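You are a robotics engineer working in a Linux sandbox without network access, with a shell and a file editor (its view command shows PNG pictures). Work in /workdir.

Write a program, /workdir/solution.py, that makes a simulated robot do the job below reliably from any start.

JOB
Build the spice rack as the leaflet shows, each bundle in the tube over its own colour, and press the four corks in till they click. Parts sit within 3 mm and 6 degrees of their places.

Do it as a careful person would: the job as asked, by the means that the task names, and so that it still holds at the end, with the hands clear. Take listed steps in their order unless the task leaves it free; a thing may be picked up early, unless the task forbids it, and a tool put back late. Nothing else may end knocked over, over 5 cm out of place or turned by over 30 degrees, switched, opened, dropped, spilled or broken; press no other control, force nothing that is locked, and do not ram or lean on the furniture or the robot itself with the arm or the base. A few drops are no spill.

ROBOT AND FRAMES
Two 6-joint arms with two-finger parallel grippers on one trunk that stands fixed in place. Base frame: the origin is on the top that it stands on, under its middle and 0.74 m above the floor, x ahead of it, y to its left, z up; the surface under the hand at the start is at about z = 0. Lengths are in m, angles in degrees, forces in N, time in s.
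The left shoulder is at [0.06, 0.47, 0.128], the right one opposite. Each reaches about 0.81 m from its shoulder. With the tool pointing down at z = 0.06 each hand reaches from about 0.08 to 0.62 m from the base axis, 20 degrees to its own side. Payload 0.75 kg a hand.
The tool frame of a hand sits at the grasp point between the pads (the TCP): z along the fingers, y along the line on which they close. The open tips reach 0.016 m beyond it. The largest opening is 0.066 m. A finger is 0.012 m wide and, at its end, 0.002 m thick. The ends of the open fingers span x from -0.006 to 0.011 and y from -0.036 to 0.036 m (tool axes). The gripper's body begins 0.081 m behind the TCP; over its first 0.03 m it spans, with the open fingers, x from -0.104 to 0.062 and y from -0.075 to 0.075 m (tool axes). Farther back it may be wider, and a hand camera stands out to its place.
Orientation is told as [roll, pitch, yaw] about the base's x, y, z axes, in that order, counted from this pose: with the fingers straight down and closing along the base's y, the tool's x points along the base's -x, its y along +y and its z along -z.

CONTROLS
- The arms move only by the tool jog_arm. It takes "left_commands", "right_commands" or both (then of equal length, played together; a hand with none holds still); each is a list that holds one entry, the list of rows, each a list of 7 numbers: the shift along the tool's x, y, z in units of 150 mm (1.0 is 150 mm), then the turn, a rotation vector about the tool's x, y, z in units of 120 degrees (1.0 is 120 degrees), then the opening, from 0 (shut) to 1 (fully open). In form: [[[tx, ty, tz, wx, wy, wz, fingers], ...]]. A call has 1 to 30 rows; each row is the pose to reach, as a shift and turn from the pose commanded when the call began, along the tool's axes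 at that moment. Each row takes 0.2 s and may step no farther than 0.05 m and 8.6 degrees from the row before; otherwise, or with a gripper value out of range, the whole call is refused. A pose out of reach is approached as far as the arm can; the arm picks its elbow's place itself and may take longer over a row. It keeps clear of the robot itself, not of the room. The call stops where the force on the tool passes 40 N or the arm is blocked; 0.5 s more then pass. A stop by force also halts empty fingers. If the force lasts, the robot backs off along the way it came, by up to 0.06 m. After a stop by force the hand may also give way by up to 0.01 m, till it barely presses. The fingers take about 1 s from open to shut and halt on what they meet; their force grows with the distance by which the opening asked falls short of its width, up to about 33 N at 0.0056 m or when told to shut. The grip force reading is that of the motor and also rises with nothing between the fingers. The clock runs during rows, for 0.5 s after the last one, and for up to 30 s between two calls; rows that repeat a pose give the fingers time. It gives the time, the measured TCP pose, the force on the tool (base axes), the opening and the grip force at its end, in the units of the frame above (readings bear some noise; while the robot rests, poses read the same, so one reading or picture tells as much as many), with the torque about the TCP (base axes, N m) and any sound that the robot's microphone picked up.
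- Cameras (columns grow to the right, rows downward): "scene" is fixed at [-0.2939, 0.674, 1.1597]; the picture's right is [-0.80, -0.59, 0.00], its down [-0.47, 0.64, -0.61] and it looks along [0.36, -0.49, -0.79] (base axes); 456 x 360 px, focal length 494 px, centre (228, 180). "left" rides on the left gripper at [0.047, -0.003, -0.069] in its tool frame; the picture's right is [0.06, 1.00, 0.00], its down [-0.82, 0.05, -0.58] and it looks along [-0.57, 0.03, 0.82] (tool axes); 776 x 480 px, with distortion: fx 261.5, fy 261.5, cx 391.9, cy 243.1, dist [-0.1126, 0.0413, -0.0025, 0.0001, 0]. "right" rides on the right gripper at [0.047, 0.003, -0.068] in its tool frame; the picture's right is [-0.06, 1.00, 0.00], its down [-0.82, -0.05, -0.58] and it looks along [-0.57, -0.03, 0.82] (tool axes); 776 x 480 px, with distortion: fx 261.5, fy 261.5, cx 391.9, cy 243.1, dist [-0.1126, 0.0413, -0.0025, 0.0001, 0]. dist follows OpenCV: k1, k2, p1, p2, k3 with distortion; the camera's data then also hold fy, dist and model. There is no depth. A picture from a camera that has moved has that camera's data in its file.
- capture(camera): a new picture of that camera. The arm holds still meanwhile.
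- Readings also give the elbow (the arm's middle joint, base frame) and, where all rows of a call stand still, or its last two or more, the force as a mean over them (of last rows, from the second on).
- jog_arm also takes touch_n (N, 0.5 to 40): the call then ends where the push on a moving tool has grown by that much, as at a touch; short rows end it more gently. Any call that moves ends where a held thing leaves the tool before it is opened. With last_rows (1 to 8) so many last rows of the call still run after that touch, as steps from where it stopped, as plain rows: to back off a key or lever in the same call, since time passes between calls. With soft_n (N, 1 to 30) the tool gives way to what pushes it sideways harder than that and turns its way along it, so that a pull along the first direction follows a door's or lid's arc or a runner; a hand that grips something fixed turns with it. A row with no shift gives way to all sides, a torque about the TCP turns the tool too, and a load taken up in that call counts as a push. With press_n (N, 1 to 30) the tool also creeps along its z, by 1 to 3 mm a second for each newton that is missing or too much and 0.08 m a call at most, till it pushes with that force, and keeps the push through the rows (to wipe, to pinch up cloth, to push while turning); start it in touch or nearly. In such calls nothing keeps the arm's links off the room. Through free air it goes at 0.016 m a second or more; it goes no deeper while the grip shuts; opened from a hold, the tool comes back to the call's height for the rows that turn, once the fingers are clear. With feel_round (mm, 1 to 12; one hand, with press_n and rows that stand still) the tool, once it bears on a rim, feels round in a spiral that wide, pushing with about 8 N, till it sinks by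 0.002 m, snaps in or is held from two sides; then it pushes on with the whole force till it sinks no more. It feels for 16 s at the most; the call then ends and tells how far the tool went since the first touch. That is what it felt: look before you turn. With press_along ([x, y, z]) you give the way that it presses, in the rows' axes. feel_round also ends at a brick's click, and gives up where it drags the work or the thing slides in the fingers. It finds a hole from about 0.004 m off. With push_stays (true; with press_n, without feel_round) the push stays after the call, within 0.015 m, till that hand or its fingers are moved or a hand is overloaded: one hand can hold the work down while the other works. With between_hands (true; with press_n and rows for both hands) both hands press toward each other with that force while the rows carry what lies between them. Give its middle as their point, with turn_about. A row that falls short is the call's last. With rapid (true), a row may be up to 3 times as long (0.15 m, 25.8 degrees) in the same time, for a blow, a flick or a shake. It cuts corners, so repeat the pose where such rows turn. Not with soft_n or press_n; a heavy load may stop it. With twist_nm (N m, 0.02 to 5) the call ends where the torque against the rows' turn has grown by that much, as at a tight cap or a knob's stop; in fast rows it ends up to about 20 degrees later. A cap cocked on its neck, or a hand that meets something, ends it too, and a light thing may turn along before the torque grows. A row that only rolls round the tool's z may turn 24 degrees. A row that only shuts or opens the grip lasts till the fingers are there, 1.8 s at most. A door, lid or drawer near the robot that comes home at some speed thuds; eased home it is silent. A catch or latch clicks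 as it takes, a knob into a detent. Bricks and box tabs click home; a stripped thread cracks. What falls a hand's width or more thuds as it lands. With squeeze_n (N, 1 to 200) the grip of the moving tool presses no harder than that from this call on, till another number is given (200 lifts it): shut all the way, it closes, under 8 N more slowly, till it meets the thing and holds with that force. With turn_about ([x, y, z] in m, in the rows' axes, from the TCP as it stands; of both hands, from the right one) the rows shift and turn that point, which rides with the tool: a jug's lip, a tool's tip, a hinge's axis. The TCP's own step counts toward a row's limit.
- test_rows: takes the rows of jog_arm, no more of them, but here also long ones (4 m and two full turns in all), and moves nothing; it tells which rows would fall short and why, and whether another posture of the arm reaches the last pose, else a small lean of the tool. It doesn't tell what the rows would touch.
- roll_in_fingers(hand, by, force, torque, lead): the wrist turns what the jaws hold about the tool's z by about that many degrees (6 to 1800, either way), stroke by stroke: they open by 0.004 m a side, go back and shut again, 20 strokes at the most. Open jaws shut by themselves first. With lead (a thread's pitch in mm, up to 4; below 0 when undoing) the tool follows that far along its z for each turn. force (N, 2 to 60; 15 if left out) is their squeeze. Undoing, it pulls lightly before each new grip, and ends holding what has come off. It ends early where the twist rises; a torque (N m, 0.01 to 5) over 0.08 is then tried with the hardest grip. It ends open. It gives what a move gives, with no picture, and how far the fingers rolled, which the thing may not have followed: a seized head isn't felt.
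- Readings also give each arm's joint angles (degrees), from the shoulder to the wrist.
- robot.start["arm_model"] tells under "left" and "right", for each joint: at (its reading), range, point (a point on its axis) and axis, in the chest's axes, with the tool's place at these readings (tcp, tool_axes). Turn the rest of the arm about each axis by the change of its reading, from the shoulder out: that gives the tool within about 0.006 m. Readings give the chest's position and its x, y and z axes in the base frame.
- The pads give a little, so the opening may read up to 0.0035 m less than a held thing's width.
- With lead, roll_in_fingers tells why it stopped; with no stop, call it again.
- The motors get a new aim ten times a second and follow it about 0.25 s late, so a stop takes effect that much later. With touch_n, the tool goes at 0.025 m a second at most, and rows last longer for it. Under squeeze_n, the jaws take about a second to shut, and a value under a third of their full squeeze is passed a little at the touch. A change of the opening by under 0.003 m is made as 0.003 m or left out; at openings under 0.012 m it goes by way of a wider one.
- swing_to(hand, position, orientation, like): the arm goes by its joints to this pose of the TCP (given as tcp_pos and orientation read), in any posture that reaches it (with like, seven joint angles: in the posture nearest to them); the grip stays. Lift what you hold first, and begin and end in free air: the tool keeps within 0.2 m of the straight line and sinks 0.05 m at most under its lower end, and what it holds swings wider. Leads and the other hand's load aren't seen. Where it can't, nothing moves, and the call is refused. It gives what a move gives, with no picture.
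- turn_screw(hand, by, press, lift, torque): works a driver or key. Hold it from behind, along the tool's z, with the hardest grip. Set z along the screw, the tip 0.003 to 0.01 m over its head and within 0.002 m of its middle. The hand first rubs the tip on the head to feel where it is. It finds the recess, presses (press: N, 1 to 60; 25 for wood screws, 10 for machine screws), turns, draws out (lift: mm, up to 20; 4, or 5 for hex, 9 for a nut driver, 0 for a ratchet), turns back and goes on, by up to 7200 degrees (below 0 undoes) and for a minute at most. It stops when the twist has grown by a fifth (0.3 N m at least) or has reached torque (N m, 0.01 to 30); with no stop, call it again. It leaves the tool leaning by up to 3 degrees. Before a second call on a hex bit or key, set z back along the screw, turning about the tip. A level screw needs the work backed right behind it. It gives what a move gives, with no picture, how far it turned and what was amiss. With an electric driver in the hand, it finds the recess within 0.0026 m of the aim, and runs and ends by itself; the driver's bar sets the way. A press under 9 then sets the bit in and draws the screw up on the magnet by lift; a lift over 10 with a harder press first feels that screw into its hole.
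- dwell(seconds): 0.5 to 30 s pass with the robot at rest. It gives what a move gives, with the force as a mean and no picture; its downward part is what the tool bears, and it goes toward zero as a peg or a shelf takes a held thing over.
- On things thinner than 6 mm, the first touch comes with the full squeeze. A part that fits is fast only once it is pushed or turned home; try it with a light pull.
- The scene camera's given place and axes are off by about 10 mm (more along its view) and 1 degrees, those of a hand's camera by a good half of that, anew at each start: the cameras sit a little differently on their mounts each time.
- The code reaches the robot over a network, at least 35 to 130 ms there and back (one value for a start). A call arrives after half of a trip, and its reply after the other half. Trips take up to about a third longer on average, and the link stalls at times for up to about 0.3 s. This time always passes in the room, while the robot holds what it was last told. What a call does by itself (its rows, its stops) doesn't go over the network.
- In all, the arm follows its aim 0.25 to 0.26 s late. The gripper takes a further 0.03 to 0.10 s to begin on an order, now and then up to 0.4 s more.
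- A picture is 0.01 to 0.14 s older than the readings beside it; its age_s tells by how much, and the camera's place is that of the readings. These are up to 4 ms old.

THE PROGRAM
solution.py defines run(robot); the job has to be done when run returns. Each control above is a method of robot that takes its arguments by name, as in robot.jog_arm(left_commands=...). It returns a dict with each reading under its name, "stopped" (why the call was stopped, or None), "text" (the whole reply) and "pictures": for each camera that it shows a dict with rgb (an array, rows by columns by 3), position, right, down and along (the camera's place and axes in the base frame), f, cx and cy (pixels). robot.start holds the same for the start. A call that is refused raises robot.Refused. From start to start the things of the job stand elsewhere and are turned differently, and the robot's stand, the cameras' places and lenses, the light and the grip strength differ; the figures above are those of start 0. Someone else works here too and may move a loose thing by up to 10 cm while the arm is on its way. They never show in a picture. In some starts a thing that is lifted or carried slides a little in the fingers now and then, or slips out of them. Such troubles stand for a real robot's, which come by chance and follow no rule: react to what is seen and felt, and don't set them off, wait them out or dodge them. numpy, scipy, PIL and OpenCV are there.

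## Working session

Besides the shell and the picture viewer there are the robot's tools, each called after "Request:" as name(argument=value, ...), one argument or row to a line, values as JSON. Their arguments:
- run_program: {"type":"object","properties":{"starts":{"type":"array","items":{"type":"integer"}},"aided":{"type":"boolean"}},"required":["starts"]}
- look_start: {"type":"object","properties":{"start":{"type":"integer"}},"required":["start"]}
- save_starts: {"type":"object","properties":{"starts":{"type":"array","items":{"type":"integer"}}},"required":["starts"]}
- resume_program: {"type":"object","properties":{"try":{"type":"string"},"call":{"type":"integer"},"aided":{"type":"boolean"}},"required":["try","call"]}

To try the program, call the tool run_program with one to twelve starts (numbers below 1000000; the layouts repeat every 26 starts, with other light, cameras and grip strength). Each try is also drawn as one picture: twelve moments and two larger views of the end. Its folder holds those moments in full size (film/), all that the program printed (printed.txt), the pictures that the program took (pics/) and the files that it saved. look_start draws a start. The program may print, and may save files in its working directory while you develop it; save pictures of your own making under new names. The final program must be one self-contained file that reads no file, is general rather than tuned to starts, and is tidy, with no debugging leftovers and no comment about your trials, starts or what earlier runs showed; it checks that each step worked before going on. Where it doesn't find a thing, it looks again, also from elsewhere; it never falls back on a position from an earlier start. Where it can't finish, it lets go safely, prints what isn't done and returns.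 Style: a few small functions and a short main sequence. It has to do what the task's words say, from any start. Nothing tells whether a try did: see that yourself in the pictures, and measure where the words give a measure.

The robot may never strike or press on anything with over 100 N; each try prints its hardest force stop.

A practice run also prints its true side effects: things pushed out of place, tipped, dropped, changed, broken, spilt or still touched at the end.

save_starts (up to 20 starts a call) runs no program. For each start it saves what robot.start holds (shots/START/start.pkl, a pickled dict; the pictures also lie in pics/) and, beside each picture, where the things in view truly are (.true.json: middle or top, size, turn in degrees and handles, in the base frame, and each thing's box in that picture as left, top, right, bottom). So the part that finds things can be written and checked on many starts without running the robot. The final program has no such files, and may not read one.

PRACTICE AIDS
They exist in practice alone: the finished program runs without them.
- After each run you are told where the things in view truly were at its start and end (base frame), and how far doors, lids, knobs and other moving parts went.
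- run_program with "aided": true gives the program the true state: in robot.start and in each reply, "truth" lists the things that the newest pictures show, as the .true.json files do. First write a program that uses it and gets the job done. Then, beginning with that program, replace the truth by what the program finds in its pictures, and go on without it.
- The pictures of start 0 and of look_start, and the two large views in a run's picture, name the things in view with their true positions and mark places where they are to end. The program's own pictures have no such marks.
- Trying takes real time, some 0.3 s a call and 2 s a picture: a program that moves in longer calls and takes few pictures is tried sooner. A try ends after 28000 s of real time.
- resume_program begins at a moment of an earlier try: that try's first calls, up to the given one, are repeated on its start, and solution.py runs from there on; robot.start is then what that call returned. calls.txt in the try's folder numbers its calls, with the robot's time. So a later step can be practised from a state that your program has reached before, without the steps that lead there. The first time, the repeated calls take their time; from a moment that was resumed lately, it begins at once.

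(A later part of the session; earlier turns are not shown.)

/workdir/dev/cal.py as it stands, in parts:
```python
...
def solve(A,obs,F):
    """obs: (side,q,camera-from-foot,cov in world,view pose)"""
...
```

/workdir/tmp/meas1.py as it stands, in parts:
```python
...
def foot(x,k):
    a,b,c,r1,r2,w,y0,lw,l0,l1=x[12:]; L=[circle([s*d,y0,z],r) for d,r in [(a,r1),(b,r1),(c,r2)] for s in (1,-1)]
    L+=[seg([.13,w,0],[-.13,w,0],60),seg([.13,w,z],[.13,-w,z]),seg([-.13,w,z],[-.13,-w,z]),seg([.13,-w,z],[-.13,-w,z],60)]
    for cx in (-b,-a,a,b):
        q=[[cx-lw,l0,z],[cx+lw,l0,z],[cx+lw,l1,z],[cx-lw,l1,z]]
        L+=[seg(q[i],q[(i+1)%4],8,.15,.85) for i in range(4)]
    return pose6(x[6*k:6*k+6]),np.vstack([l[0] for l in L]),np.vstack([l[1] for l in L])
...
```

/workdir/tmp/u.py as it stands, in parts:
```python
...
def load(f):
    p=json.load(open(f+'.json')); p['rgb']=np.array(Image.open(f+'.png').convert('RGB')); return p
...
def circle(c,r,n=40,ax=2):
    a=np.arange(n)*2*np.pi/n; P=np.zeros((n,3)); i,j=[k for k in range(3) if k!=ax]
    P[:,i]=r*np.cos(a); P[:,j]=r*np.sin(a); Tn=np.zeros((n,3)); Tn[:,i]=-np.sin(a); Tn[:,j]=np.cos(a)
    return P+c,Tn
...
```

```bash
mkdir -p /workdir/src; cd /workdir; cat > src/a_geom.py <<'E'
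"""Builds the spice rack: posts, rail, tubes, bundles, corks.

Both arms are first calibrated on the rack's foot. Each part is then found in the hand cameras,
picked up, measured in the grip by the other hand's camera, eased into its place and checked.
Poses are 4x4 matrices in the base frame, in metres; the shapes are written in millimetres.
"""
import itertools
from collections import namedtuple

import cv2
import numpy as np
from scipy.ndimage import uniform_filter1d
from scipy.optimize import least_squares, linear_sum_assignment
from scipy.spatial import ConvexHull
from scipy.spatial.transform import Rotation

X, Y, Z = np.eye(3)
DEG, MM = np.pi / 180, 1e-3
DOWN = np.diag([-1.0, 1.0, -1.0])
inv, norm = np.linalg.inv, np.linalg.norm


class Trouble(Exception):
    """A step did not work out."""


# ---------------------------------------------------------------- poses and solids

def rot(vector):
    return cv2.Rodrigues(np.array(vector, float))[0]


def rotvec(matrix):
    return Rotation.from_matrix(matrix[:3, :3]).as_rotvec()


def pose(rotation=np.eye(3), position=(0, 0, 0)):
    matrix = np.eye(4)
    matrix[:3, :3], matrix[:3, 3] = rotation, position
    return matrix


def shift(vector):
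    return pose(position=vector)


def twist(six):
    return pose(rot(six[3:]), six[:3])


def flat(x, y, yaw):
    return pose(rot(Z * yaw), (x, y, 0))


def move(matrix, points):
    return np.asarray(points) @ matrix[:3, :3].T + matrix[:3, 3]


def unit(vector):
    return vector / (norm(vector, axis=-1, keepdims=True) + 1e-12)


def bearing(vector):
    return np.arctan2(vector[1], vector[0])


def blend(start, end, share):
    """The pose that lies this share of the way from start to end."""
    turned = rot(rotvec(end @ inv(start)) * share) @ start[:3, :3]
    return pose(turned, start[:3, 3] + (end - start)[:3, 3] * share)


def leaning(azimuth, tilt, roll=0.0):
    """Tool axes with the fingers leaning out of the vertical toward the azimuth."""
    return rot(Z * azimuth) @ rot(-Y * tilt) @ DOWN @ rot(Z * roll)


def disc(radius, z, x=0, corners=24):
    angle = np.arange(corners) * 2 * np.pi / corners
    radius = radius * (1 + 3.3 / corners ** 2)
    return np.c_[x + radius * np.cos(angle), radius * np.sin(angle), np.full(corners, z)] * MM


def rod(radius, z0, z1, corners=24):
    return np.vstack([disc(radius, z0, 0, corners), disc(radius, z1, 0, corners)])


def rect(xs, ys, z):
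    return np.array([[xs[i], ys[j], z] for i, j in ((0, 0), (1, 0), (1, 1), (0, 1))]) * MM


def box(xs, ys, zs):
    return np.vstack([rect(xs, ys, z) for z in zs])


class Hull:
    """Convex pieces, each spanned by two rings of corners: their planes and points on them."""

    def __init__(self, pieces, spacing=10):
        self.planes = np.array([self.faces(piece) for piece in pieces])
        self.skin = np.vstack([self.dots(piece, spacing * MM) for piece in pieces])

    @staticmethod
    def faces(piece):
        planes = np.unique(ConvexHull(piece).equations.round(6), axis=0)
        return np.resize(planes, (14, 4))

    @staticmethod
    def dots(piece, spacing):
        def line(a, b, **options):
            return np.linspace(a, b, int(norm(b - a, axis=-1).max() / spacing) + 2, **options)

        low, high = np.split(piece, 2)
        rings = [*line(low, high), *((end + end.mean(0)) / 2 for end in (low, high))]
        points = np.vstack([line(a, b)[1:] for ring in rings
                            for a, b in zip(ring, np.roll(ring, 1, 0))])
        return points[np.unique((points / spacing * 1.5).round(), axis=0, return_index=True)[1]]


def planes_of(bodies):
    return np.concatenate([hull.planes @ inv(where) for hull, where in bodies])


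def skin_of(bodies):
    return np.vstack([move(where, hull.skin) for hull, where in bodies])


def heights(planes, points):
    """How far each point lies outside each plane: pieces by planes by points."""
    points = np.c_[points, np.ones(len(points))].astype(np.float32)
    return (planes.reshape(-1, 4).astype(np.float32) @ points.T).reshape(len(planes), 14, -1)


def gap(bodies, planes):
    return float(heights(planes, skin_of(bodies)).max(1).min())
E
cat > src/b_shapes.py <<'E'


# ---------------------------------------------------------------- what the parts look like

# A paint is a colour relative to the table top's, as log red/green, log blue/green, log
# brightness and thin-line darkness, and the change of colour to expect on entering its edge.
Paint = namedtuple("Paint", "mean spread edge")
DARKER, REDDER, YELLOWER = (-0.6, -0.6, -0.6), (1.4, -1.4, 0), (0.6, 0.6, -1.2)
BASALT = Paint((0.15, 0.10, -0.8, 0), (0.09, 0.07, 0.7, 9), None)
PIT = Paint((0.15, 0.08, -2.5, 0), (0.4, 0.4, 1.1, 9), DARKER)
LABEL = Paint((0.3, -0.6, -0.4, 0), (0.9, 0.45, 1.0, 9), None)
BORE = Paint(None, None, DARKER)
WOOD = Paint((0.70, -0.45, -1.0, 0), (0.2, 0.35, 0.8, 9), REDDER)
CORK_TAN = Paint((0.50, -0.44, -0.5, 0), (0.11, 0.17, 0.6, 9), REDDER)
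BAND_TAN = Paint((0.39, -0.29, -0.3, 0), (0.12, 0.17, 0.6, 9), REDDER)
GLASS = Paint((0.03, 0.0, -0.2, 0.07), (0.08, 0.07, 0.7, 0.055), "line")
PAPER = Paint((0.15, 0.01, 0.25, 0), (0.08, 0.08, 0.45, 9), None)
SPICES = {
    "vanilla": Paint((0.33, -0.03, -1.7, 0), (0.2, 0.2, 0.8, 9), DARKER),
    "cinnamon": Paint((0.73, -0.52, -1.0, 0), (0.25, 0.4, 0.9, 9), REDDER),
    "lemongrass": Paint((-0.07, -0.78, -0.7, 0), (0.17, 0.42, 0.9, 9), YELLOWER),
    "vetiver": Paint((0.28, -0.34, -0.35, 0), (0.09, 0.15, 0.8, 9), YELLOWER),
}

SOCKETS, POST_HOLES = (-69, -23, 23, 69), (-110, 110)
LABELS = [rect((x - 17, x + 17), (-39, -25), 33) for x in SOCKETS]

# look: painted pieces, the foremost first; rests: the ways it may lie on the table;
# grips: (place along it, width) pairs; reversible: either end may lead.
Kind = namedtuple("Kind", "name look hull rests grips reversible", defaults=((), False))


def lying(length, radius):
    return pose(rot(Y * np.pi / 2), np.array([-length / 2, 0, radius]) * MM)


def holes(socket, post, z):
    return [disc(socket, z, x) for x in SOCKETS] + [disc(post, z, x) for x in POST_HOLES]


FOOT = Kind("foot", [(PIT, holes(13.4, 7.2, 33)), (LABEL, LABELS),
                     (BASALT, [box((-130, 130), (-42, 42), (3, 33))])],
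            Hull([box((-130, 130), (-42, 42), (0, 33))]), [np.eye(4)])
BOARD = np.vstack([rect((0, 1), (-210, 210), 5), rect((149, 150), (-210, 210), 266)])
LEAFLET = Kind("leaflet", [(PAPER, [BOARD])],
               Hull([np.vstack([rect((-6, 190), (-213, 213), 0), rect((145, 160), (-213, 213), 270)])]),
               [np.eye(4)])
RAIL = Kind("rail", [(BORE, holes(13.7, 7.5, 15)), (WOOD, [box((-130, 130), (-23, 23), (0, 15))])],
            Hull([box((-130, 130), (-23, 23), (0, 15))]), [np.eye(4)],
            [(0, 46), (-23, 46), (23, 46), (-46, 46), (46, 46)])
POST = Kind("post", [(WOOD, [rod(10.4, 20, 80), rod(6.9, 0, 100)])],
            Hull([rod(10.5, 20, 80, 12), rod(7, 0, 100, 12)]), [lying(100, 10.5)],
            [(64, 21), (70, 21)], True)
TUBE = Kind("tube", [(BAND_TAN, [rod(13.3, 128, 140)]), (GLASS, [rod(11.3, 3, 160)])],
            Hull([rod(13, 0, 160, 12)]), [lying(160, 13)], [(134, 26), (147, 26)])
CORK = Kind("cork", [(CORK_TAN, [rod(14.4, 12, 25.5), np.vstack([disc(9, 0), disc(10.2, 12)])])],
            Hull([rod(14.5, 12, 26, 12), rod(10, 0, 12, 12)]), [np.eye(4)], [(19, 29)])
BUNDLES = {name: Kind(name, [(paint, [rod(7, 0, 136)])], Hull([rod(8, 0, 136, 12)]),
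                      [lying(136, 8)], [(118, 16), (126, 16)], True)
           for name, paint in SPICES.items()}

FINGER = Hull([np.vstack([rect((-6, 6), (0, 2), 16), rect((-38, 38), (0, 26), -50)]),
               box((-35, 35), (0, 26), (-76, -50))], 7)
HAND = Hull([box((-38, 32), (-77, 77), (-103, -73)), box((30, 64), (-18, 18), (-120, -62)),
             box((-110, -30), (-27, 27), (-135, -86)), rod(38, -235, -100, 8)], 18)
FOREARM = Hull([rod(38, -30, 270, 8)], 35)
ARM_BASE = Hull([rod(100, -128, -70, 12), rod(58, -70, 100, 12)], 50)
TRUNK = Hull([rod(55, 0, 70, 12), rod(35, 70, 900, 12)], 200)
TABLE = Hull([box((-2000, 2000), (-2000, 2000), (-500, 0))], 4000)


class Part:
    def __init__(self, kind, where):
        self.kind, self.pose, self.home = kind, where, False

    @property
    def body(self):
        return self.kind.hull, self.pose

    @property
    def middle(self):
        return move(self.pose, self.kind.hull.skin.mean(0))
E
cat > src/c_vision.py <<'E'


# ---------------------------------------------------------------- seeing

def remap(image, pixels):
    pixels = pixels.astype(np.float32)
    return cv2.remap(image, pixels[..., 0], pixels[..., 1], cv2.INTER_LINEAR,
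                     borderMode=cv2.BORDER_REPLICATE)


class View:
    """A hand camera's picture, the camera's pose, and the planes of what blocks its sight."""

    def __init__(self, picture, camera, blocks, table_colour=None):
        self.camera, self.eye, self.blocks = camera, camera[:3, 3], blocks
        self.focal = np.array([picture["f"], picture["fy"]])
        self.centre, self.lens = np.array([picture["cx"], picture["cy"]]), picture["dist"]
        self.rgb = cv2.GaussianBlur(picture["rgb"].astype(np.float32), (0, 0), 0.7) + 6
        self.table_colour = self.commonest() if table_colour is None else table_colour
        self.rgb *= 130 / self.table_colour

    def commonest(self):
        """The table's colour: the commonest among the bright spots where the table is."""
        spots = np.mgrid[0.08:0.55:0.01, -0.5:0.5:0.01, 0:1].reshape(3, -1).T
        colours = remap(self.rgb, self.pixel(spots[self.sees(spots)])[None])[0]
        colours = colours[colours[:, 1] > np.percentile(colours[:, 1], 30)]
        redness = colours[:, 0] / colours[:, 1]
        return np.median(colours[redness < np.percentile(redness, 20) + 0.03], 0)

    def pixel(self, points):
        local = (points - self.eye) @ self.camera[:3, :3]
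        x, y = (local[..., i] / np.maximum(local[..., 2], 1e-3) for i in (0, 1))
        k1, k2, p1, p2, _ = self.lens
        r = np.minimum(x * x + y * y, 4)
        scale = 1 + r * (k1 + r * k2)
        return np.stack([x * scale + 2 * p1 * x * y + p2 * (r + 2 * x * x),
                         y * scale + 2 * p2 * x * y + p1 * (r + 2 * y * y)], -1) * self.focal + self.centre

    def sees(self, points):
        inside = (abs(self.pixel(points) - self.centre) < self.centre - 12).all(1)
        return inside & in_sight(self.eye, points, self.blocks)

    def contour(self, piece):
        """Points along a convex piece's silhouette, their pixels and outward normals."""
        local = (piece - self.eye) @ self.camera[:3, :3]
        depth = np.maximum(local[:, 2:], 0.012)
        flatly = local[:, :2] / depth
        order = cv2.convexHull(flatly.astype(np.float32), returnPoints=False)[:, 0]
        order = np.r_[order, order[0]]
        run = np.r_[0, np.cumsum(norm(np.diff(flatly[order], axis=0), axis=1))]
        count = int(np.clip(run[-1] * self.focal[0] / 2.5, 8, 500))
        at = np.interp((np.arange(count) + 0.5) * run[-1] / count, run, np.arange(len(run)))
        a, b, share = order[at.astype(int)], order[at.astype(int) + 1], (at % 1)[:, None]
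        wa, wb = (1 - share) / depth[a], share / depth[b]
        points = (piece[a] * wa + piece[b] * wb) / (wa + wb)
        pixels = self.pixel(points)
        along = self.pixel(points + 1e-3 * (piece[b] - piece[a])) - pixels
        return points, pixels, unit(along[:, ::-1] * (1, -1))

    def outline(self, look, where):
        """The visible edges of a part at this pose, piece by piece."""
        def free(mask, pixels):
            return remap(mask, pixels[None])[0] < 128

        cover, edges = np.zeros(self.rgb.shape[:2], np.uint8), []
        for paint, pieces in look:
            contours, before = [self.contour(move(where, piece)) for piece in pieces], cover.copy()
            for _, pixels, _ in contours:
                cv2.fillPoly(cover, [np.clip(pixels * 8, -1e5, 1e5).astype(np.int32)], 255, shift=3)
            for points, pixels, normals in contours:
                ok = free(cover, pixels + 2 * normals) & free(before, pixels - 2 * normals)
                ok &= self.sees(points)
                if ok.sum() > 2:
                    edges.append((paint, points[ok], pixels[ok], normals[ok]))
        return edges

    def strength(self, paint, pixels, normals, offsets):
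        """How well the paint's edge shows at each of these offsets along the normals."""
        def colour(extra):
            return remap(self.rgb, pixels[:, None] + (offsets + extra)[:, None] * normals[:, None])

        if paint.edge == "line":
            dip = np.minimum(colour(-2.5), colour(2.5)).mean(2) - colour(0).mean(2)
            return 4 * uniform_filter1d(np.clip(dip, -6, 6), 11, axis=0)
        step = colour(-1) - colour(1)
        return uniform_filter1d(norm(step, axis=2) if paint.edge is None else step @ paint.edge, 3, axis=0)

    def edges(self, look, where, span):
        """Rows of: outline point, its pixel shift per metre, offset to the edge found, weight."""
        rows, offsets = [np.zeros((0, 8))], np.arange(-span, span + 0.1, 0.5)
        for paint, points, pixels, normals in self.outline(look, where):
            strength = self.strength(paint, pixels, normals, offsets)
            best = (strength * np.exp(-0.5 * (offsets / span) ** 2)).argmax(1).clip(1, len(offsets) - 2)
            a, b, c = (strength[np.arange(len(best)), best + i] for i in (-1, 0, 1))
            offset = offsets[best] + 0.25 * np.clip((a - c) / np.minimum(a - 2 * b + c, -1e-6), -2, 2)
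            nudged = self.pixel(points[:, None] + 1e-5 * np.eye(3)) - pixels[:, None]
            slope = (nudged * normals[:, None]).sum(2) / 1e-5
            rows.append(np.c_[points, slope, offset, np.clip(b / 12 - 0.3, 0, 1)])
        return np.vstack(rows)


def in_sight(eye, points, planes):
    """Which of the points no convex piece hides from the eye."""
    start, end = heights(planes, eye[None]), heights(planes, points)
    near = ~((start > 0) & (end > 0)).any(1).all(1)
    start, end = start[near], end[near]
    crossing = start / np.where(start == end, 1e-9, start - end)
    enter = np.where(start > 0, np.where(end > 0, 2, crossing), 0).max(1)
    leave = np.where((start <= 0) & (end > 0), crossing, 1).min(1)
    return (enter >= leave).all(0)


Fit = namedtuple("Fit", "pose score cover")


def fit(views, look, guess, spread, frame=None, spans=(6, 4, 3, 2, 2), start=(0,) * 6):
    """Moves the guess till its outline lies on the pictures' edges.

    spread: the expected error in mm and degrees, along and about the axes of the frame.
    The score is the share of the outline that found its edge."""
    frame = shift(guess[:3, 3]) if frame is None else frame
    prior = np.diag(1 / (np.array(spread) * np.repeat([MM, DEG], 3)) ** 2)
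    error = np.array(start, float)
    for span in spans:
        where = frame @ twist(error) @ inv(frame) @ guess
        rows = np.vstack([view.edges(look, where, span) for view in views])
        slope = rows[:, 3:6] @ frame[:3, :3]
        slope = np.c_[slope, np.cross(move(inv(frame), rows[:, :3]) - error[:3], slope)]
        wanted = rows[:, 6] + slope @ error
        for tolerance in np.geomspace(span, max(span / 5, 0.4), 6):
            weight = rows[:, 7] / (1 + ((wanted - slope @ error) / tolerance) ** 2) ** 2
            stiffness = slope.T @ (slope * weight[:, None]) + prior
            error = np.linalg.solve(stiffness, slope.T @ (weight * wanted))
    score = (rows[:, 7] * (abs(wanted - slope @ error) < 0.9)).sum() / max(len(rows), 30)
    return Fit(frame @ twist(error) @ inv(frame) @ guess, score, inv(stiffness))


CELL = 0.002


class Map:
    """The views' colours laid out on a level plane, seen from above."""

    def __init__(self, views, height, low, high):
        self.low = np.array(low[:2])
        xs, ys = (np.arange(a, b, CELL) for a, b in zip(low[:2], high[:2]))
        spots = np.stack(np.meshgrid(xs, ys, [height]), -1)[:, :, 0]
        total, weights = 0, 1e-12
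        for view in views:
            coarse = spots[::3, ::3]
            seen = view.sees(coarse.reshape(-1, 3)).reshape(coarse.shape[:2])
            seen = seen.repeat(3, 0).repeat(3, 1)[:len(ys), :len(xs)]
            ray = view.eye - spots
            weight = seen * (ray[..., 2] / norm(ray, axis=2)) ** 12 / ray[..., 2] ** 2
            total = total + weight[..., None] * remap(colour_measures(view.rgb), view.pixel(spots))
            weights = weights + weight
        self.colours, self.seen = total / weights[..., None], (weights > 1e-3).astype(np.float32)

    def matches(self, kind, rest):
        """For each cell the best match of the part's top view, and the turn that gives it."""
        look = [(paint, pieces) for paint, pieces in kind.look]
        painted = [None if paint.mean is None else likeness(self.colours, paint) * self.seen
                   for paint, _ in look]
        radius = max(norm(move(rest, piece)[:, :2], axis=1).max() for _, pieces in look for piece in pieces)
        size, best, turns = int(radius / CELL) + 5, np.full(self.seen.shape, -1.0), np.zeros(self.seen.shape)
        for yaw in np.arange(0, 2 * np.pi, max(3 * DEG, 0.005 / radius)):
            cover, scores = np.zeros((2 * size + 1,) * 2, np.uint8), []
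            for (paint, pieces), image in zip(look, painted):
                inside = top_view(paint, [move(flat(0, 0, yaw) @ rest, piece) for piece in pieces], size)
                inside, cover = inside & ~cover, cover | inside
                if image is not None:
                    rim = cv2.dilate(inside, np.ones((5, 5))) & ~inside
                    stencil = inside / inside.sum() - rim / rim.sum()
                    scores.append(cv2.filter2D(image, -1, stencil, borderType=cv2.BORDER_CONSTANT))
            score = np.mean(scores, 0)
            turns[score > best], best = yaw, np.maximum(best, score)
        return best, turns

    def candidates(self, kind, count):
        """Likely poses of a part on the table, the best first."""
        found = []
        for rest in kind.rests:
            best, turns = self.matches(kind, rest)
            rows, columns = np.nonzero((best == cv2.dilate(best, np.ones((11, 11)))) & (best > 0.15))
            found += [(best[r, c], flat(*(self.low + CELL * np.array([c, r])), turns[r, c]) @ rest)
                      for r, c in zip(rows, columns)]
        return sorted(found, key=lambda item: -item[0])[:count]


def colour_measures(rgb):
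    logs = np.log(rgb / 130)
    bright = logs.mean(2)
    dip = cv2.morphologyEx(bright, cv2.MORPH_BLACKHAT, np.ones((5, 5)))
    return np.dstack([logs[..., 0] - logs[..., 1], logs[..., 2] - logs[..., 1], bright, dip])


def likeness(colours, paint):
    return (1 / (1 + (((colours - paint.mean) / paint.spread) ** 2).sum(-1) ** 2)).astype(np.float32)


def top_view(paint, pieces, size):
    mask = np.zeros((2 * size + 1,) * 2, np.uint8)
    for piece in pieces:
        corners = cv2.convexHull(((piece[:, :2] / CELL + size) * 8).astype(np.int32))
        if paint.edge == "line":
            cv2.polylines(mask, [corners], True, 1, 2, shift=3)
        else:
            cv2.fillConvexPoly(mask, corners, 1, shift=3)
    return mask
E
cat > tmp/lib.py <<'E'
import glob,pickle,time,sys
for _f in sorted(glob.glob('/workdir/src/*.py')): exec(compile(open(_f).read(),_f,'exec'))
np.set_printoptions(precision=2,suppress=True,linewidth=170)
def show(v,look,M,s=3,pad=15,gain=1.3,box=None):
    ol=v.outline(look,M)
    if not ol: return np.zeros((20,20,3),np.uint8)
    uv=np.vstack([o[2] for o in ol]); h,w=v.rgb.shape[:2]
    x0,y0=np.maximum(uv.min(0)-pad,0).astype(int); x1,y1=np.minimum(uv.max(0)+pad,(w,h)).astype(int)
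    if box: x0,y0,x1,y1=box
    im=cv2.resize(np.clip(v.rgb[y0:y1,x0:x1]*gain,0,255).astype(np.uint8),None,fx=s,fy=s,interpolation=cv2.INTER_CUBIC)
    for a,b in uv[::1 if s>=2 else 2]: cv2.circle(im,(int((a-x0+.5)*s),int((b-y0+.5)*s)),0 if s<4 else 1,(0,255,255),-1)
    return im
def sheet(ims,out='/workdir/tmp/m.png',W=1500):
    from PIL import Image
    x=y=hh=0; pl=[]
    for im in ims:
        if x+im.shape[1]>W and x: x=0; y+=hh+3; hh=0
        pl.append((x,y,im)); x+=im.shape[1]+3; hh=max(hh,im.shape[0])
    S=Image.new('RGB',(W,y+hh))
    for x,y,im in pl: S.paste(Image.fromarray(im),(x,y))
    S.save(out)
def datasets(pat='runs/012_start*/log.pkl'):
    for f in sorted(glob.glob('/workdir/'+pat)):
        st,F,cal,LOG=pickle.load(open(f,'rb'))
        tf=[t for l in LOG[:10] for t in l['truth'] if 'foot' in t['name']][0]; d=np.r_[F[:2,3]-tf['centre'][:2],0]
        yield f.split('/')[3],st,F,cal,LOG,d
def fingers(T,w): return [(FINGER,T@pose(rot(Z*a))@shift(Y*w/2)) for a in(0,np.pi)]
def view(l,col=None,extra=[]):
    b=planes_of(fingers(l['T'][l['side']],l['w'][l['side']])+extra); b[...,3]-=.003
    return View(l['pic'],l['C'],b,col)
E
cat > tmp/a.py <<'E'
from lib import *
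ims=[]
for name,st,F,cal,LOG,d in datasets():
    V=[view(l) for l in LOG if l['tag']=='survey']; print(name,np.array([v.table_colour for v in V]).round().T)
    t=time.time(); m=Map(V,.014,(.05,-.6),(.7,.6)); print(time.time()-t)
    c=m.colours; rgb=np.exp(np.dstack([c[...,0],0*c[...,0],c[...,1]])+(c[...,2]-(c[...,0]+c[...,1])/3)[...,None])*160
    ims.append((rgb*m.seen[...,None]).clip(0,255).astype(np.uint8))
    if len(ims)<5: ims.append(np.dstack([likeness(c,p) for p in(BAND_TAN,GLASS,PAPER)]).__mul__(255).astype(np.uint8))
sheet([cv2.resize(i,None,fx=1.2,fy=1.2) for i in ims],W=1580)
E
python tmp/a.py
```

```text
012_start14 [[120. 107. 114. 123. 114. 154. 126. 129. 146. 144.]
 [136. 121. 130. 140. 130. 174. 143. 147. 165. 164.]
 [132. 118. 128. 137. 126. 164. 134. 140. 155. 154.]]
0.6502158641815186
012_start17 [[118. 109. 116. 113. 119. 109.  96.  96. 107. 102.]
 [134. 123. 131. 128. 135. 142. 124. 124. 138. 133.]
 [126. 116. 125. 121. 127. 146. 128. 128. 142. 136.]]
0.6326804161071777
012_start21 [[101. 108. 110. 106. 120. 109.  94.  85.  95.  85.]
 [111. 117. 120. 116. 131. 121. 105.  94. 105.  94.]
 [105. 111. 113. 110. 124. 114.  99.  88.  99.  88.]]
0.6935195922851562
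012_start3 [[112. 100. 101. 108. 107. 124. 119. 100. 113. 105.]
 [123. 111. 112. 119. 118. 131. 126. 104. 118. 111.]
 [110. 100. 100. 107. 105. 113. 109.  89. 101.  95.]]
0.6451301574707031
012_start5 [[124. 119. 114. 117. 112. 139. 139. 135. 126. 128.]
 [135. 130. 125. 128. 123. 145. 145. 141. 132. 134.]
 [126. 122. 117. 119. 114. 130. 132. 128. 118. 120.]]
0.6973273754119873
012_start8 [[136. 129. 131. 136. 124. 135. 143. 131. 136. 118.]
 [142. 136. 138. 141. 130. 145. 156. 142. 147. 129.]
 [122. 117. 118. 122. 110. 125. 134. 121. 125. 109.]]
0.6982872486114502
```

View /workdir/tmp/m.png

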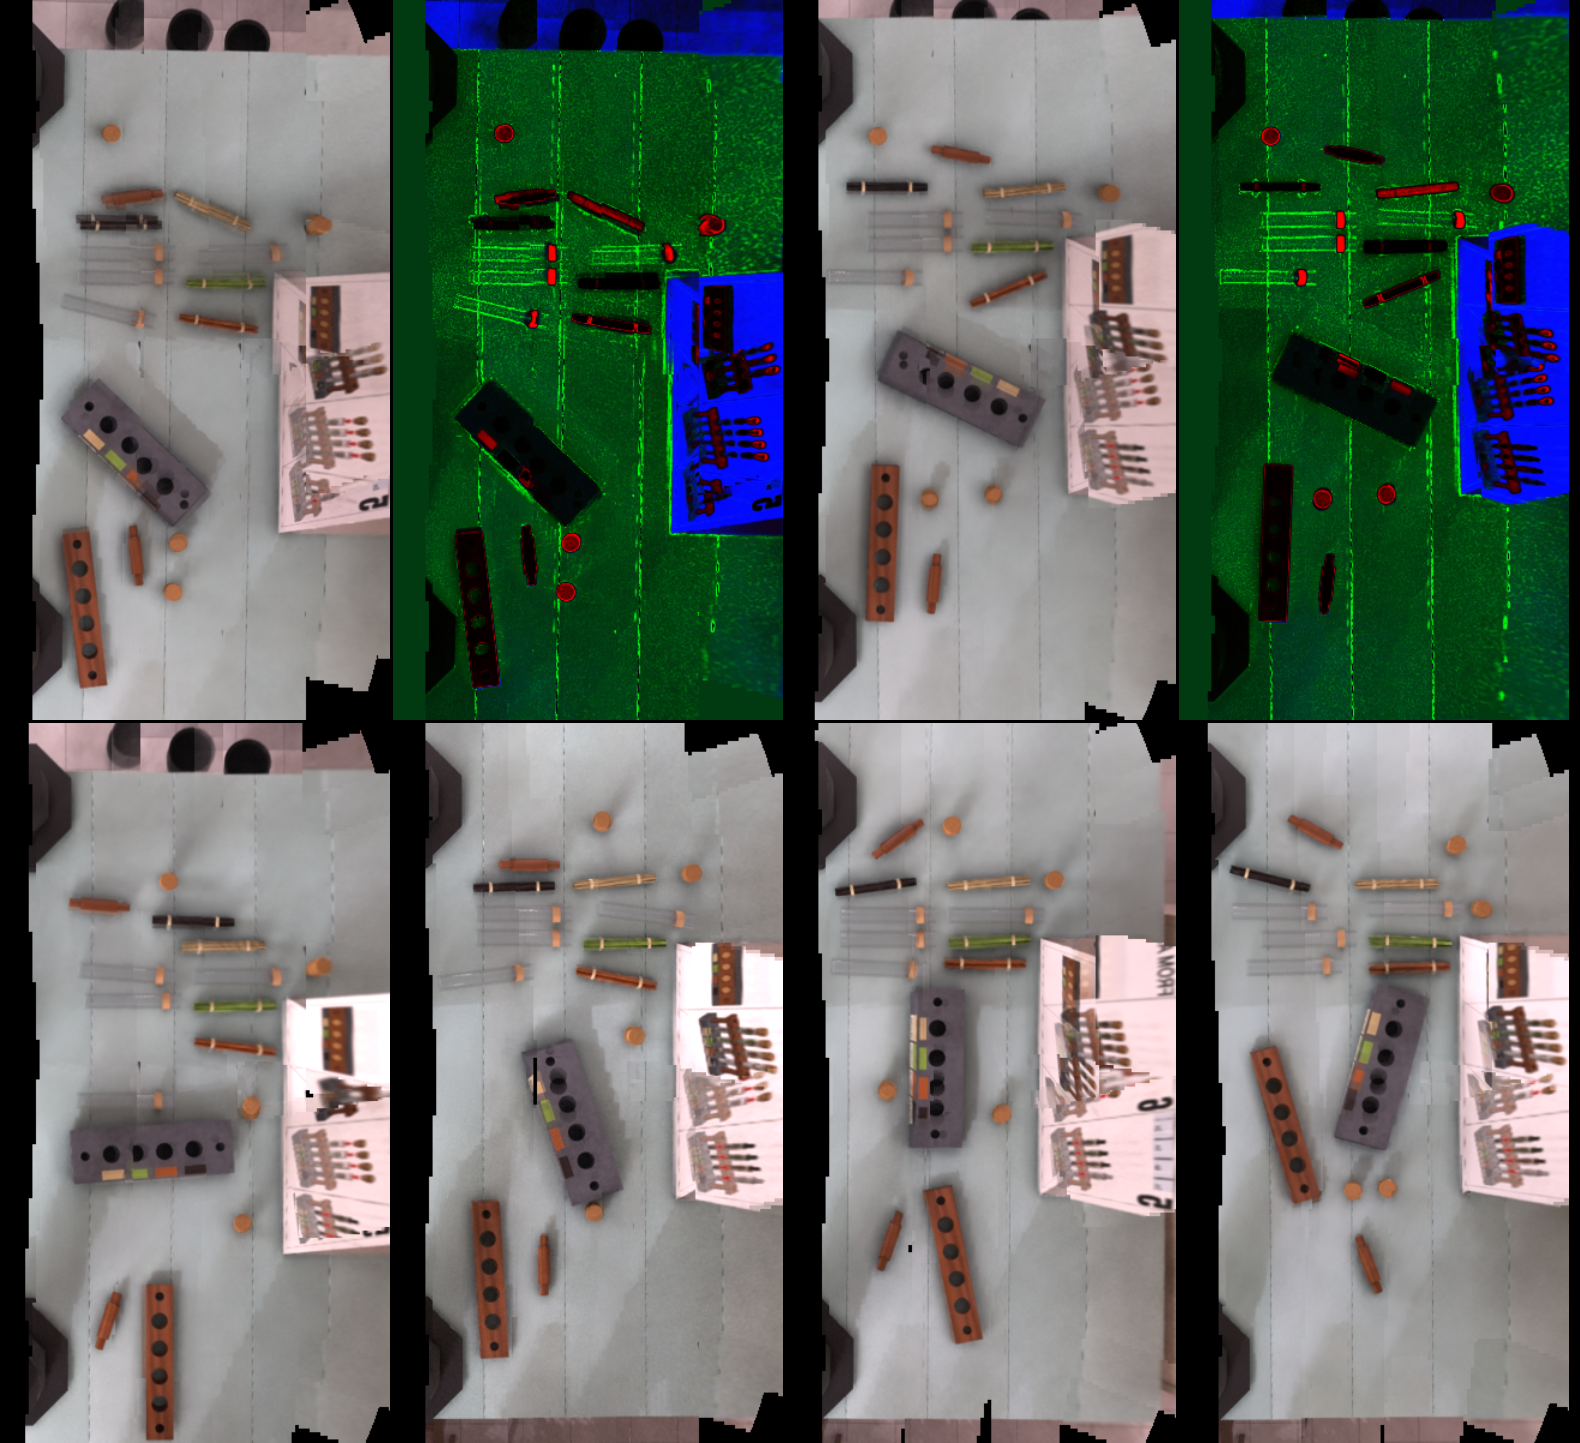

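```bash
cd /workdir; cat > tmp/a.py <<'E'
from lib import *
KINDS=[(FOOT,1,'foot'),(LEAFLET,1,'leaf'),(RAIL,1,'rail'),(POST,2,'post'),(TUBE,4,'spice tube'),(CORK,4,'cork')]+[(k,1,n) for n,k in BUNDLES.items()]
for name,st,F,cal,LOG,d in datasets():
    V=[view(l) for l in LOG if l['tag']=='survey']; print(name,d*1000)
    TR={(t['name'],tuple(t['centre'])) for l in LOG[:10] for t in l['truth']}
    t=time.time(); m=Map(V,.012,(.05,-.6),(.7,.6)); mf=Map(V,.033,(.05,-.6),(.7,.6))
    for kind,n,key in KINDS:
        out=[]
        for sc,M in (mf if kind is FOOT else m).candidates(kind,n+2):
            p=Part(kind,M); c=p.middle
            vs=sorted([v for v in V if v.sees(c[None])[0]],key=lambda v:norm(v.eye-c))[:1]
            if not vs: continue
            f=fit(vs,kind.look,M,(5,5,.3,.1,.1,3),shift(c),spans=(5,3,2)); c=Part(kind,f.pose).middle
            e=min([c-d-np.array(cc) for nn,cc in TR if key in nn] or [np.ones(3)],key=norm)[:2]*1000
            out.append(f"{sc:.2f}/{f.score:.2f}"+(f"({e[0]:.0f},{e[1]:.0f})" if norm(e)<25 else '(-)'))
        print('  ',kind.name,*out,end='')
    print('\n',time.time()-t)
E
python tmp/a.py
```

```text
012_start14 [-3.18  3.3   0.  ]
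   foot 0.58/0.90(0,-0) 0.43/0.56(-) 0.38/0.55(-)   leaflet 0.37/0.58(-) 0.36/0.29(-) 0.32/0.33(-)   rail 0.66/0.94(-5,-2) 0.43/0.55(-) 0.43/0.55(-)   post 0.74/0.91(-4,-1) 0.52/1.00(-6,-6) 0.48/0.32(-) 0.47/0.36(-)   tube 0.44/0.38(-4,-2) 0.42/0.41(-4,1) 0.41/0.40(-) 0.40/0.36(-) 0.34/0.39(-3,-4) 0.33/0.16(-)   cork 0.86/0.84(-5,1) 0.82/0.57(-6,-2) 0.81/0.86(-4,0) 0.65/0.62(-5,3) 0.32/0.14(-) 0.32/0.10(-)   vanilla 0.46/0.87(0,0) 0.36/0.59(-) 0.30/0.08(-)   cinnamon 0.58/0.86(-3,-1) 0.50/0.33(-) 0.50/0.31(-)   lemongrass 0.54/0.77(-2,-1) 0.48/0.56(-) 0.40/0.62(-)   vetiver 0.70/0.66(-6,-7) 0.22/0.15(-) 0.22/0.22(-)
 20.594319105148315
012_start17 [ 0.42 -3.41  0.  ]
   foot 0.58/0.96(-0,0) 0.42/0.75(-) 0.37/0.84(-)   leaflet 0.38/0.24(-) 0.36/0.17(-) 0.36/0.16(-)   rail 0.67/0.76(3,1) 0.44/0.45(-) 0.42/0.47(-)   post 0.73/0.95(4,0) 0.63/0.84(-2,-1) 0.50/0.32(-) 0.49/0.36(-)   tube 0.52/0.40(-1,1) 0.50/0.42(-2,-0) 0.47/0.36(-2,-0) 0.43/0.29(-) 0.41/0.36(-) 0.40/0.15(-)   cork 0.82/0.60(-1,-0) 0.80/0.90(-3,-2) 0.74/0.74(2,1) 0.72/1.00(1,-0) 0.38/0.13(-) 0.37/0.11(-)   vanilla 0.55/0.90(-0,-1) 0.45/0.67(-) 0.44/0.83(-)   cinnamon 0.60/0.88(-0,-2) 0.51/0.27(-) 0.51/0.31(-)   lemongrass 0.60/0.46(-1,-1) 0.50/0.66(-) 0.49/0.41(-)   vetiver 0.70/0.75(-3,-1) 0.18/0.87(-) 0.17/0.29(-)
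 20.180542469024658
012_start21 [4.04 1.76 0.  ]
   foot 0.60/0.90(1,1) 0.44/0.48(-) 0.38/0.70(-)   leaflet 0.33/0.48(-) 0.32/0.28(-) 0.31/0.29(-)   rail 0.67/0.99(-3,1) 0.43/0.65(-) 0.42/0.65(-)   post 0.72/0.89(-4,0) 0.62/0.94(3,-1) 0.50/0.35(-) 0.48/0.28(-)   tube 0.46/0.30(1,2) 0.45/0.40(5,1) 0.45/0.28(-) 0.42/0.37(1,-1) 0.41/0.26(-0,0) 0.41/0.28(-)   cork 0.82/1.00(-1,2) 0.79/1.00(3,-1) 0.75/0.78(0,3) 0.67/1.00(1,-0) 0.40/0.17(-) 0.38/0.24(-)   vanilla 0.56/0.85(4,-1) 0.47/0.64(-) 0.46/0.58(-)   cinnamon 0.55/0.83(4,3) 0.51/0.32(-) 0.51/0.51(-)   lemongrass 0.60/0.65(3,1) 0.52/0.51(-22,0) 0.49/0.58(-)   vetiver 0.72/0.69(4,-0) 0.20/0.43(-) 0.20/0.59(-)
 21.53032112121582
012_start3 [ 1.59 -1.85  0.  ]
   foot 0.60/0.90(-0,0) 0.46/0.65(-) 0.41/0.60(-)   leaflet 0.30/0.26(-) 0.29/0.70(-) 0.29/0.23(-)   rail 0.68/0.80(1,1) 0.44/0.49(-) 0.43/0.46(-)   post 0.75/0.96(1,0) 0.63/1.00(-1,-0) 0.48/0.40(-) 0.47/0.31(-)   tube 0.49/0.43(1,-2) 0.47/0.44(1,-2) 0.44/0.26(-0,0) 0.42/0.17(-) 0.39/0.27(-) 0.38/0.37(1,-2)   cork 0.86/0.95(-1,-1) 0.83/0.85(0,1) 0.77/0.95(-1,-1) 0.70/0.47(2,5) 0.36/0.19(-) 0.35/0.18(-)   vanilla 0.59/0.76(0,1) 0.48/0.68(-) 0.48/0.55(-)   cinnamon 0.60/0.95(-0,0) 0.49/0.77(-) 0.49/0.65(-)   lemongrass 0.62/0.56(-1,-1) 0.53/0.46(-) 0.49/0.43(-)   vetiver 0.70/0.47(-0,-0)
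 20.760942697525024
012_start5 [3.63 0.36 0.  ]
   foot 0.56/0.83(-1,-0) 0.43/0.47(-) 0.36/0.48(-)   leaflet 0.52/0.24(-) 0.52/0.15(-) 0.52/0.54(-)   rail 0.68/0.97(-3,0) 0.45/0.63(-) 0.44/0.60(-)   post 0.70/0.96(-2,-3) 0.56/0.93(1,-1) 0.50/0.31(-) 0.50/0.37(-)   tube 0.48/0.35(1,-0) 0.48/0.61(1,-1) 0.47/0.45(-) 0.47/0.46(-0,-2) 0.41/0.19(-) 0.38/0.21(-)   cork 0.86/1.00(1,0) 0.84/1.00(1,-0) 0.81/0.89(-1,0) 0.78/0.90(-0,0) 0.27/0.19(-) 0.21/0.23(-)   vanilla 0.60/0.88(1,-2) 0.49/0.78(-) 0.48/0.77(-)   cinnamon 0.57/0.88(1,-0) 0.52/0.30(-) 0.50/0.47(-)   lemongrass 0.62/0.65(0,-1) 0.50/0.39(-) 0.50/0.42(-)   vetiver 0.74/0.48(0,-2) 0.19/0.19(-) 0.18/0.26(-)
 16.886218786239624
012_start8 [ 2.34 -1.65  0.  ]
   foot 0.59/0.94(-1,-0) 0.42/0.65(-) 0.38/0.63(-)   leaflet 0.35/0.28(-) 0.31/0.16(-) 0.27/0.37(-)   rail 0.59/0.82(1,1) 0.40/0.55(-) 0.39/0.47(-)   post 0.72/0.91(2,1) 0.61/0.94(-4,1) 0.48/0.30(-) 0.47/0.36(-)   tube 0.49/0.42(-3,-2) 0.48/0.39(-2,1) 0.45/0.49(-4,-0) 0.44/0.36(-4,-3) 0.41/0.25(-) 0.39/0.36(-)   cork 0.84/0.91(-5,-1) 0.83/1.00(-5,-3) 0.80/0.94(0,1) 0.78/0.93(1,1) 0.40/0.17(-) 0.37/0.23(-)   vanilla 0.58/0.88(-3,2) 0.48/0.76(-) 0.47/0.75(-)   cinnamon 0.53/0.87(-4,-1) 0.51/0.34(-) 0.46/0.34(-)   lemongrass 0.60/0.55(-4,-2) 0.53/0.44(-) 0.51/0.40(-)   vetiver 0.69/0.53(-4,-1) 0.21/0.31(-) 0.20/0.28(-)
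 21.074277877807617
```

```bash
cd /workdir; cat > tmp/a.py <<'E'
from lib import *
for name,st,F,cal,LOG,d in datasets():
    V=[view(l) for l in LOG]; print(name,d*1000,[(c[0]/DEG).round(1) for c in cal.values()])
    for t in st['truth']:
        n=t['name']; c=np.array(t['centre'])+d
        if 'cork' in n: kind=CORK; M=shift(c*[1,1,0])
        elif 'post' in n: kind=POST; M=flat(*c[:2],(t['yaw']-90)*DEG)@POST.rests[0]
        elif 'rail' in n: kind=RAIL; M=flat(*c[:2],t['yaw']*DEG)
        else: continue
        side='left' if c[1]>.05 else 'right'; c=Part(kind,M).middle
        vs=[v for v,l in zip(V,LOG) if l['side']==side and v.sees(c[None])[0] and norm(v.eye-c)<.36]
        out=[]
        for v in vs:
            f=fit([v],kind.look,M,(6,6,.1,.1,.1,3),shift(c),spans=(10,6,3,2))
            if f.score>.6: out.append(np.r_[(move(f.pose@inv(M),c)-c)[:2],(c-v.eye)[:2]/(v.eye-c)[2]])
        if len(out)<2: continue
        o=np.array(out); A=np.vstack([np.c_[np.eye(2),r[2:]] for r in o]); x=np.linalg.lstsq(A,o[:,:2].ravel(),rcond=None)[0]
        print('   ',kind.name,c[:2],len(o),x*1000,'res',round(abs(A@x-o[:,:2].ravel()).max()*1000,1),end=';')
    print()
E
python tmp/a.py
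```

```text
012_start14 [-3.18  3.3   0.  ] [array([ 1.5, -0.8,  0.7, -1.9,  2.1,  1.6]), array([-1.8, -0.5,  1. ,  4.6,  0.8, -2. ])]
    post [0.28 0.33] 7 [-3.96 -0.97 -0.6 ] res 1.2;    post [ 0.28 -0.27] 9 [-2.42 -3.04 -3.46] res 6.6;    rail [0.19 0.42] 2 [-4.98 -2.26  1.44] res 0.0;    cork [0.35 0.3 ] 7 [-3.66  0.24 -0.29] res 0.6;    cork [0.34 0.38] 5 [-4.85  0.72 -0.23] res 0.6;
012_start17 [ 0.42 -3.41  0.  ] [array([-0.5,  0.4, -0.4, -0.3, -0.9, -3.1]), array([ 0.7,  0.1,  0.2, -3. ,  0.2, -1.7])]
    post [0.29 0.37] 5 [2.85 0.73 2.27] res 1.2;    post [ 0.34 -0.34] 8 [-1.68 -0.63 -1.27] res 3.2;    rail [0.21 0.3 ] 4 [3.25 1.5  0.92] res 0.2;    cork [ 0.2  -0.37] 3 [-1.67 -0.09 -1.28] res 0.9;    cork [ 0.59 -0.28] 3 [-1.14 -1.82 -2.94] res 0.6;    cork [0.29 0.23] 6 [2.   0.44 0.18] res 0.9;    cork [0.39 0.22] 8 [ 1.54 -0.74  0.56] res 2.2;
012_start21 [4.04 1.76 0.  ] [array([-0.3,  0.2, -0.1,  1.8, -0.4, -0.7]), array([ 0.8,  0.4, -0.5, -1.8, -1.4,  0.7])]
    post [0.23 0.4 ] 3 [-1.68 -0.3  -3.32] res 0.8;    post [ 0.21 -0.29] 4 [ 1.57 -0.5  -2.16] res 1.7;    rail [0.32 0.46] 4 [-2.55  0.96 -1.94] res 1.3;    cork [ 0.33 -0.34] 7 [ 3.   -0.39 -3.92] res 1.8;    cork [ 0.58 -0.19] 3 [ 2.5  -1.03 -1.69] res 1.2;    cork [0.45 0.23] 3 [-1.25  1.71 -0.31] res 0.7;
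012_start3 [ 1.59 -1.85  0.  ] [array([ 0.3, -0.3,  0.3, -1.4, -1.4,  0.8]), array([ 0.8,  0.2, -0.1, -2.4, -0.6,  4.6])]
    post [0.3 0.3] 5 [ 1.62 -0.12 -0.39] res 1.1;    post [ 0.28 -0.36] 8 [-0.03 -0.57  0.11] res 1.6;    rail [0.21 0.33] 4 [ 0.58  0.75 -0.63] res 0.3;    cork [ 0.4  -0.43] 6 [ 0.07 -0.12 -1.34] res 0.7;    cork [ 0.54 -0.35] 6 [-0.06 -0.62 -1.04] res 0.9;    cork [0.38 0.21] 5 [0.69 0.29 0.1 ] res 1.2;    cork [ 0.45 -0.08] 3 [-0.57 -0.45  0.28] res 0.2;
012_start5 [3.63 0.36 0.  ] [array([ 1. , -0.5,  0.3, -2.1, -0.1,  0.7]), array([ 0.5, -0.2,  0.3, -1. , -1.7,  3.8])]
    post [0.23 0.26] 4 [-2.47 -0.88  0.29] res 1.8;    post [ 0.23 -0.41] 5 [ 1.88 -0.57 -0.96] res 0.8;    rail [0.33 0.3 ] 4 [-2.75  0.48 -0.07] res 0.4;    cork [ 0.32 -0.43] 6 [ 1.12 -0.18 -1.26] res 0.8;    cork [ 0.49 -0.34] 7 [ 1.11  0.76 -1.45] res 1.0;    cork [0.41 0.05] 3 [-1.08  1.13  2.79] res 0.2;    cork [0.22 0.01] 3 [-0.29 -0.93 -0.18] res 0.6;
012_start8 [ 2.34 -1.65  0.  ] [array([-0.4,  0.4, -0.8,  0.4, -0.3,  0.2]), array([-1. , -0.2,  0.4,  1.3,  0.2,  0.1])]
    post [0.36 0.3 ] 5 [1.17 0.34 1.34] res 0.9;    post [ 0.28 -0.42] 5 [-3.94  1.41  0.39] res 1.3;    rail [0.23 0.07] 3 [ 0.71  0.94 -0.52] res 0.4;    cork [ 0.51 -0.39] 7 [-3.69 -0.53 -1.23] res 1.1;    cork [ 0.56 -0.29] 5 [-3.66 -2.39 -0.67] res 1.2;    cork [0.39 0.17] 7 [ 0.78  0.6  -0.24] res 0.8;    cork [0.34 0.18] 6 [ 0.83  1.05 -0.18] res 0.5;
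```

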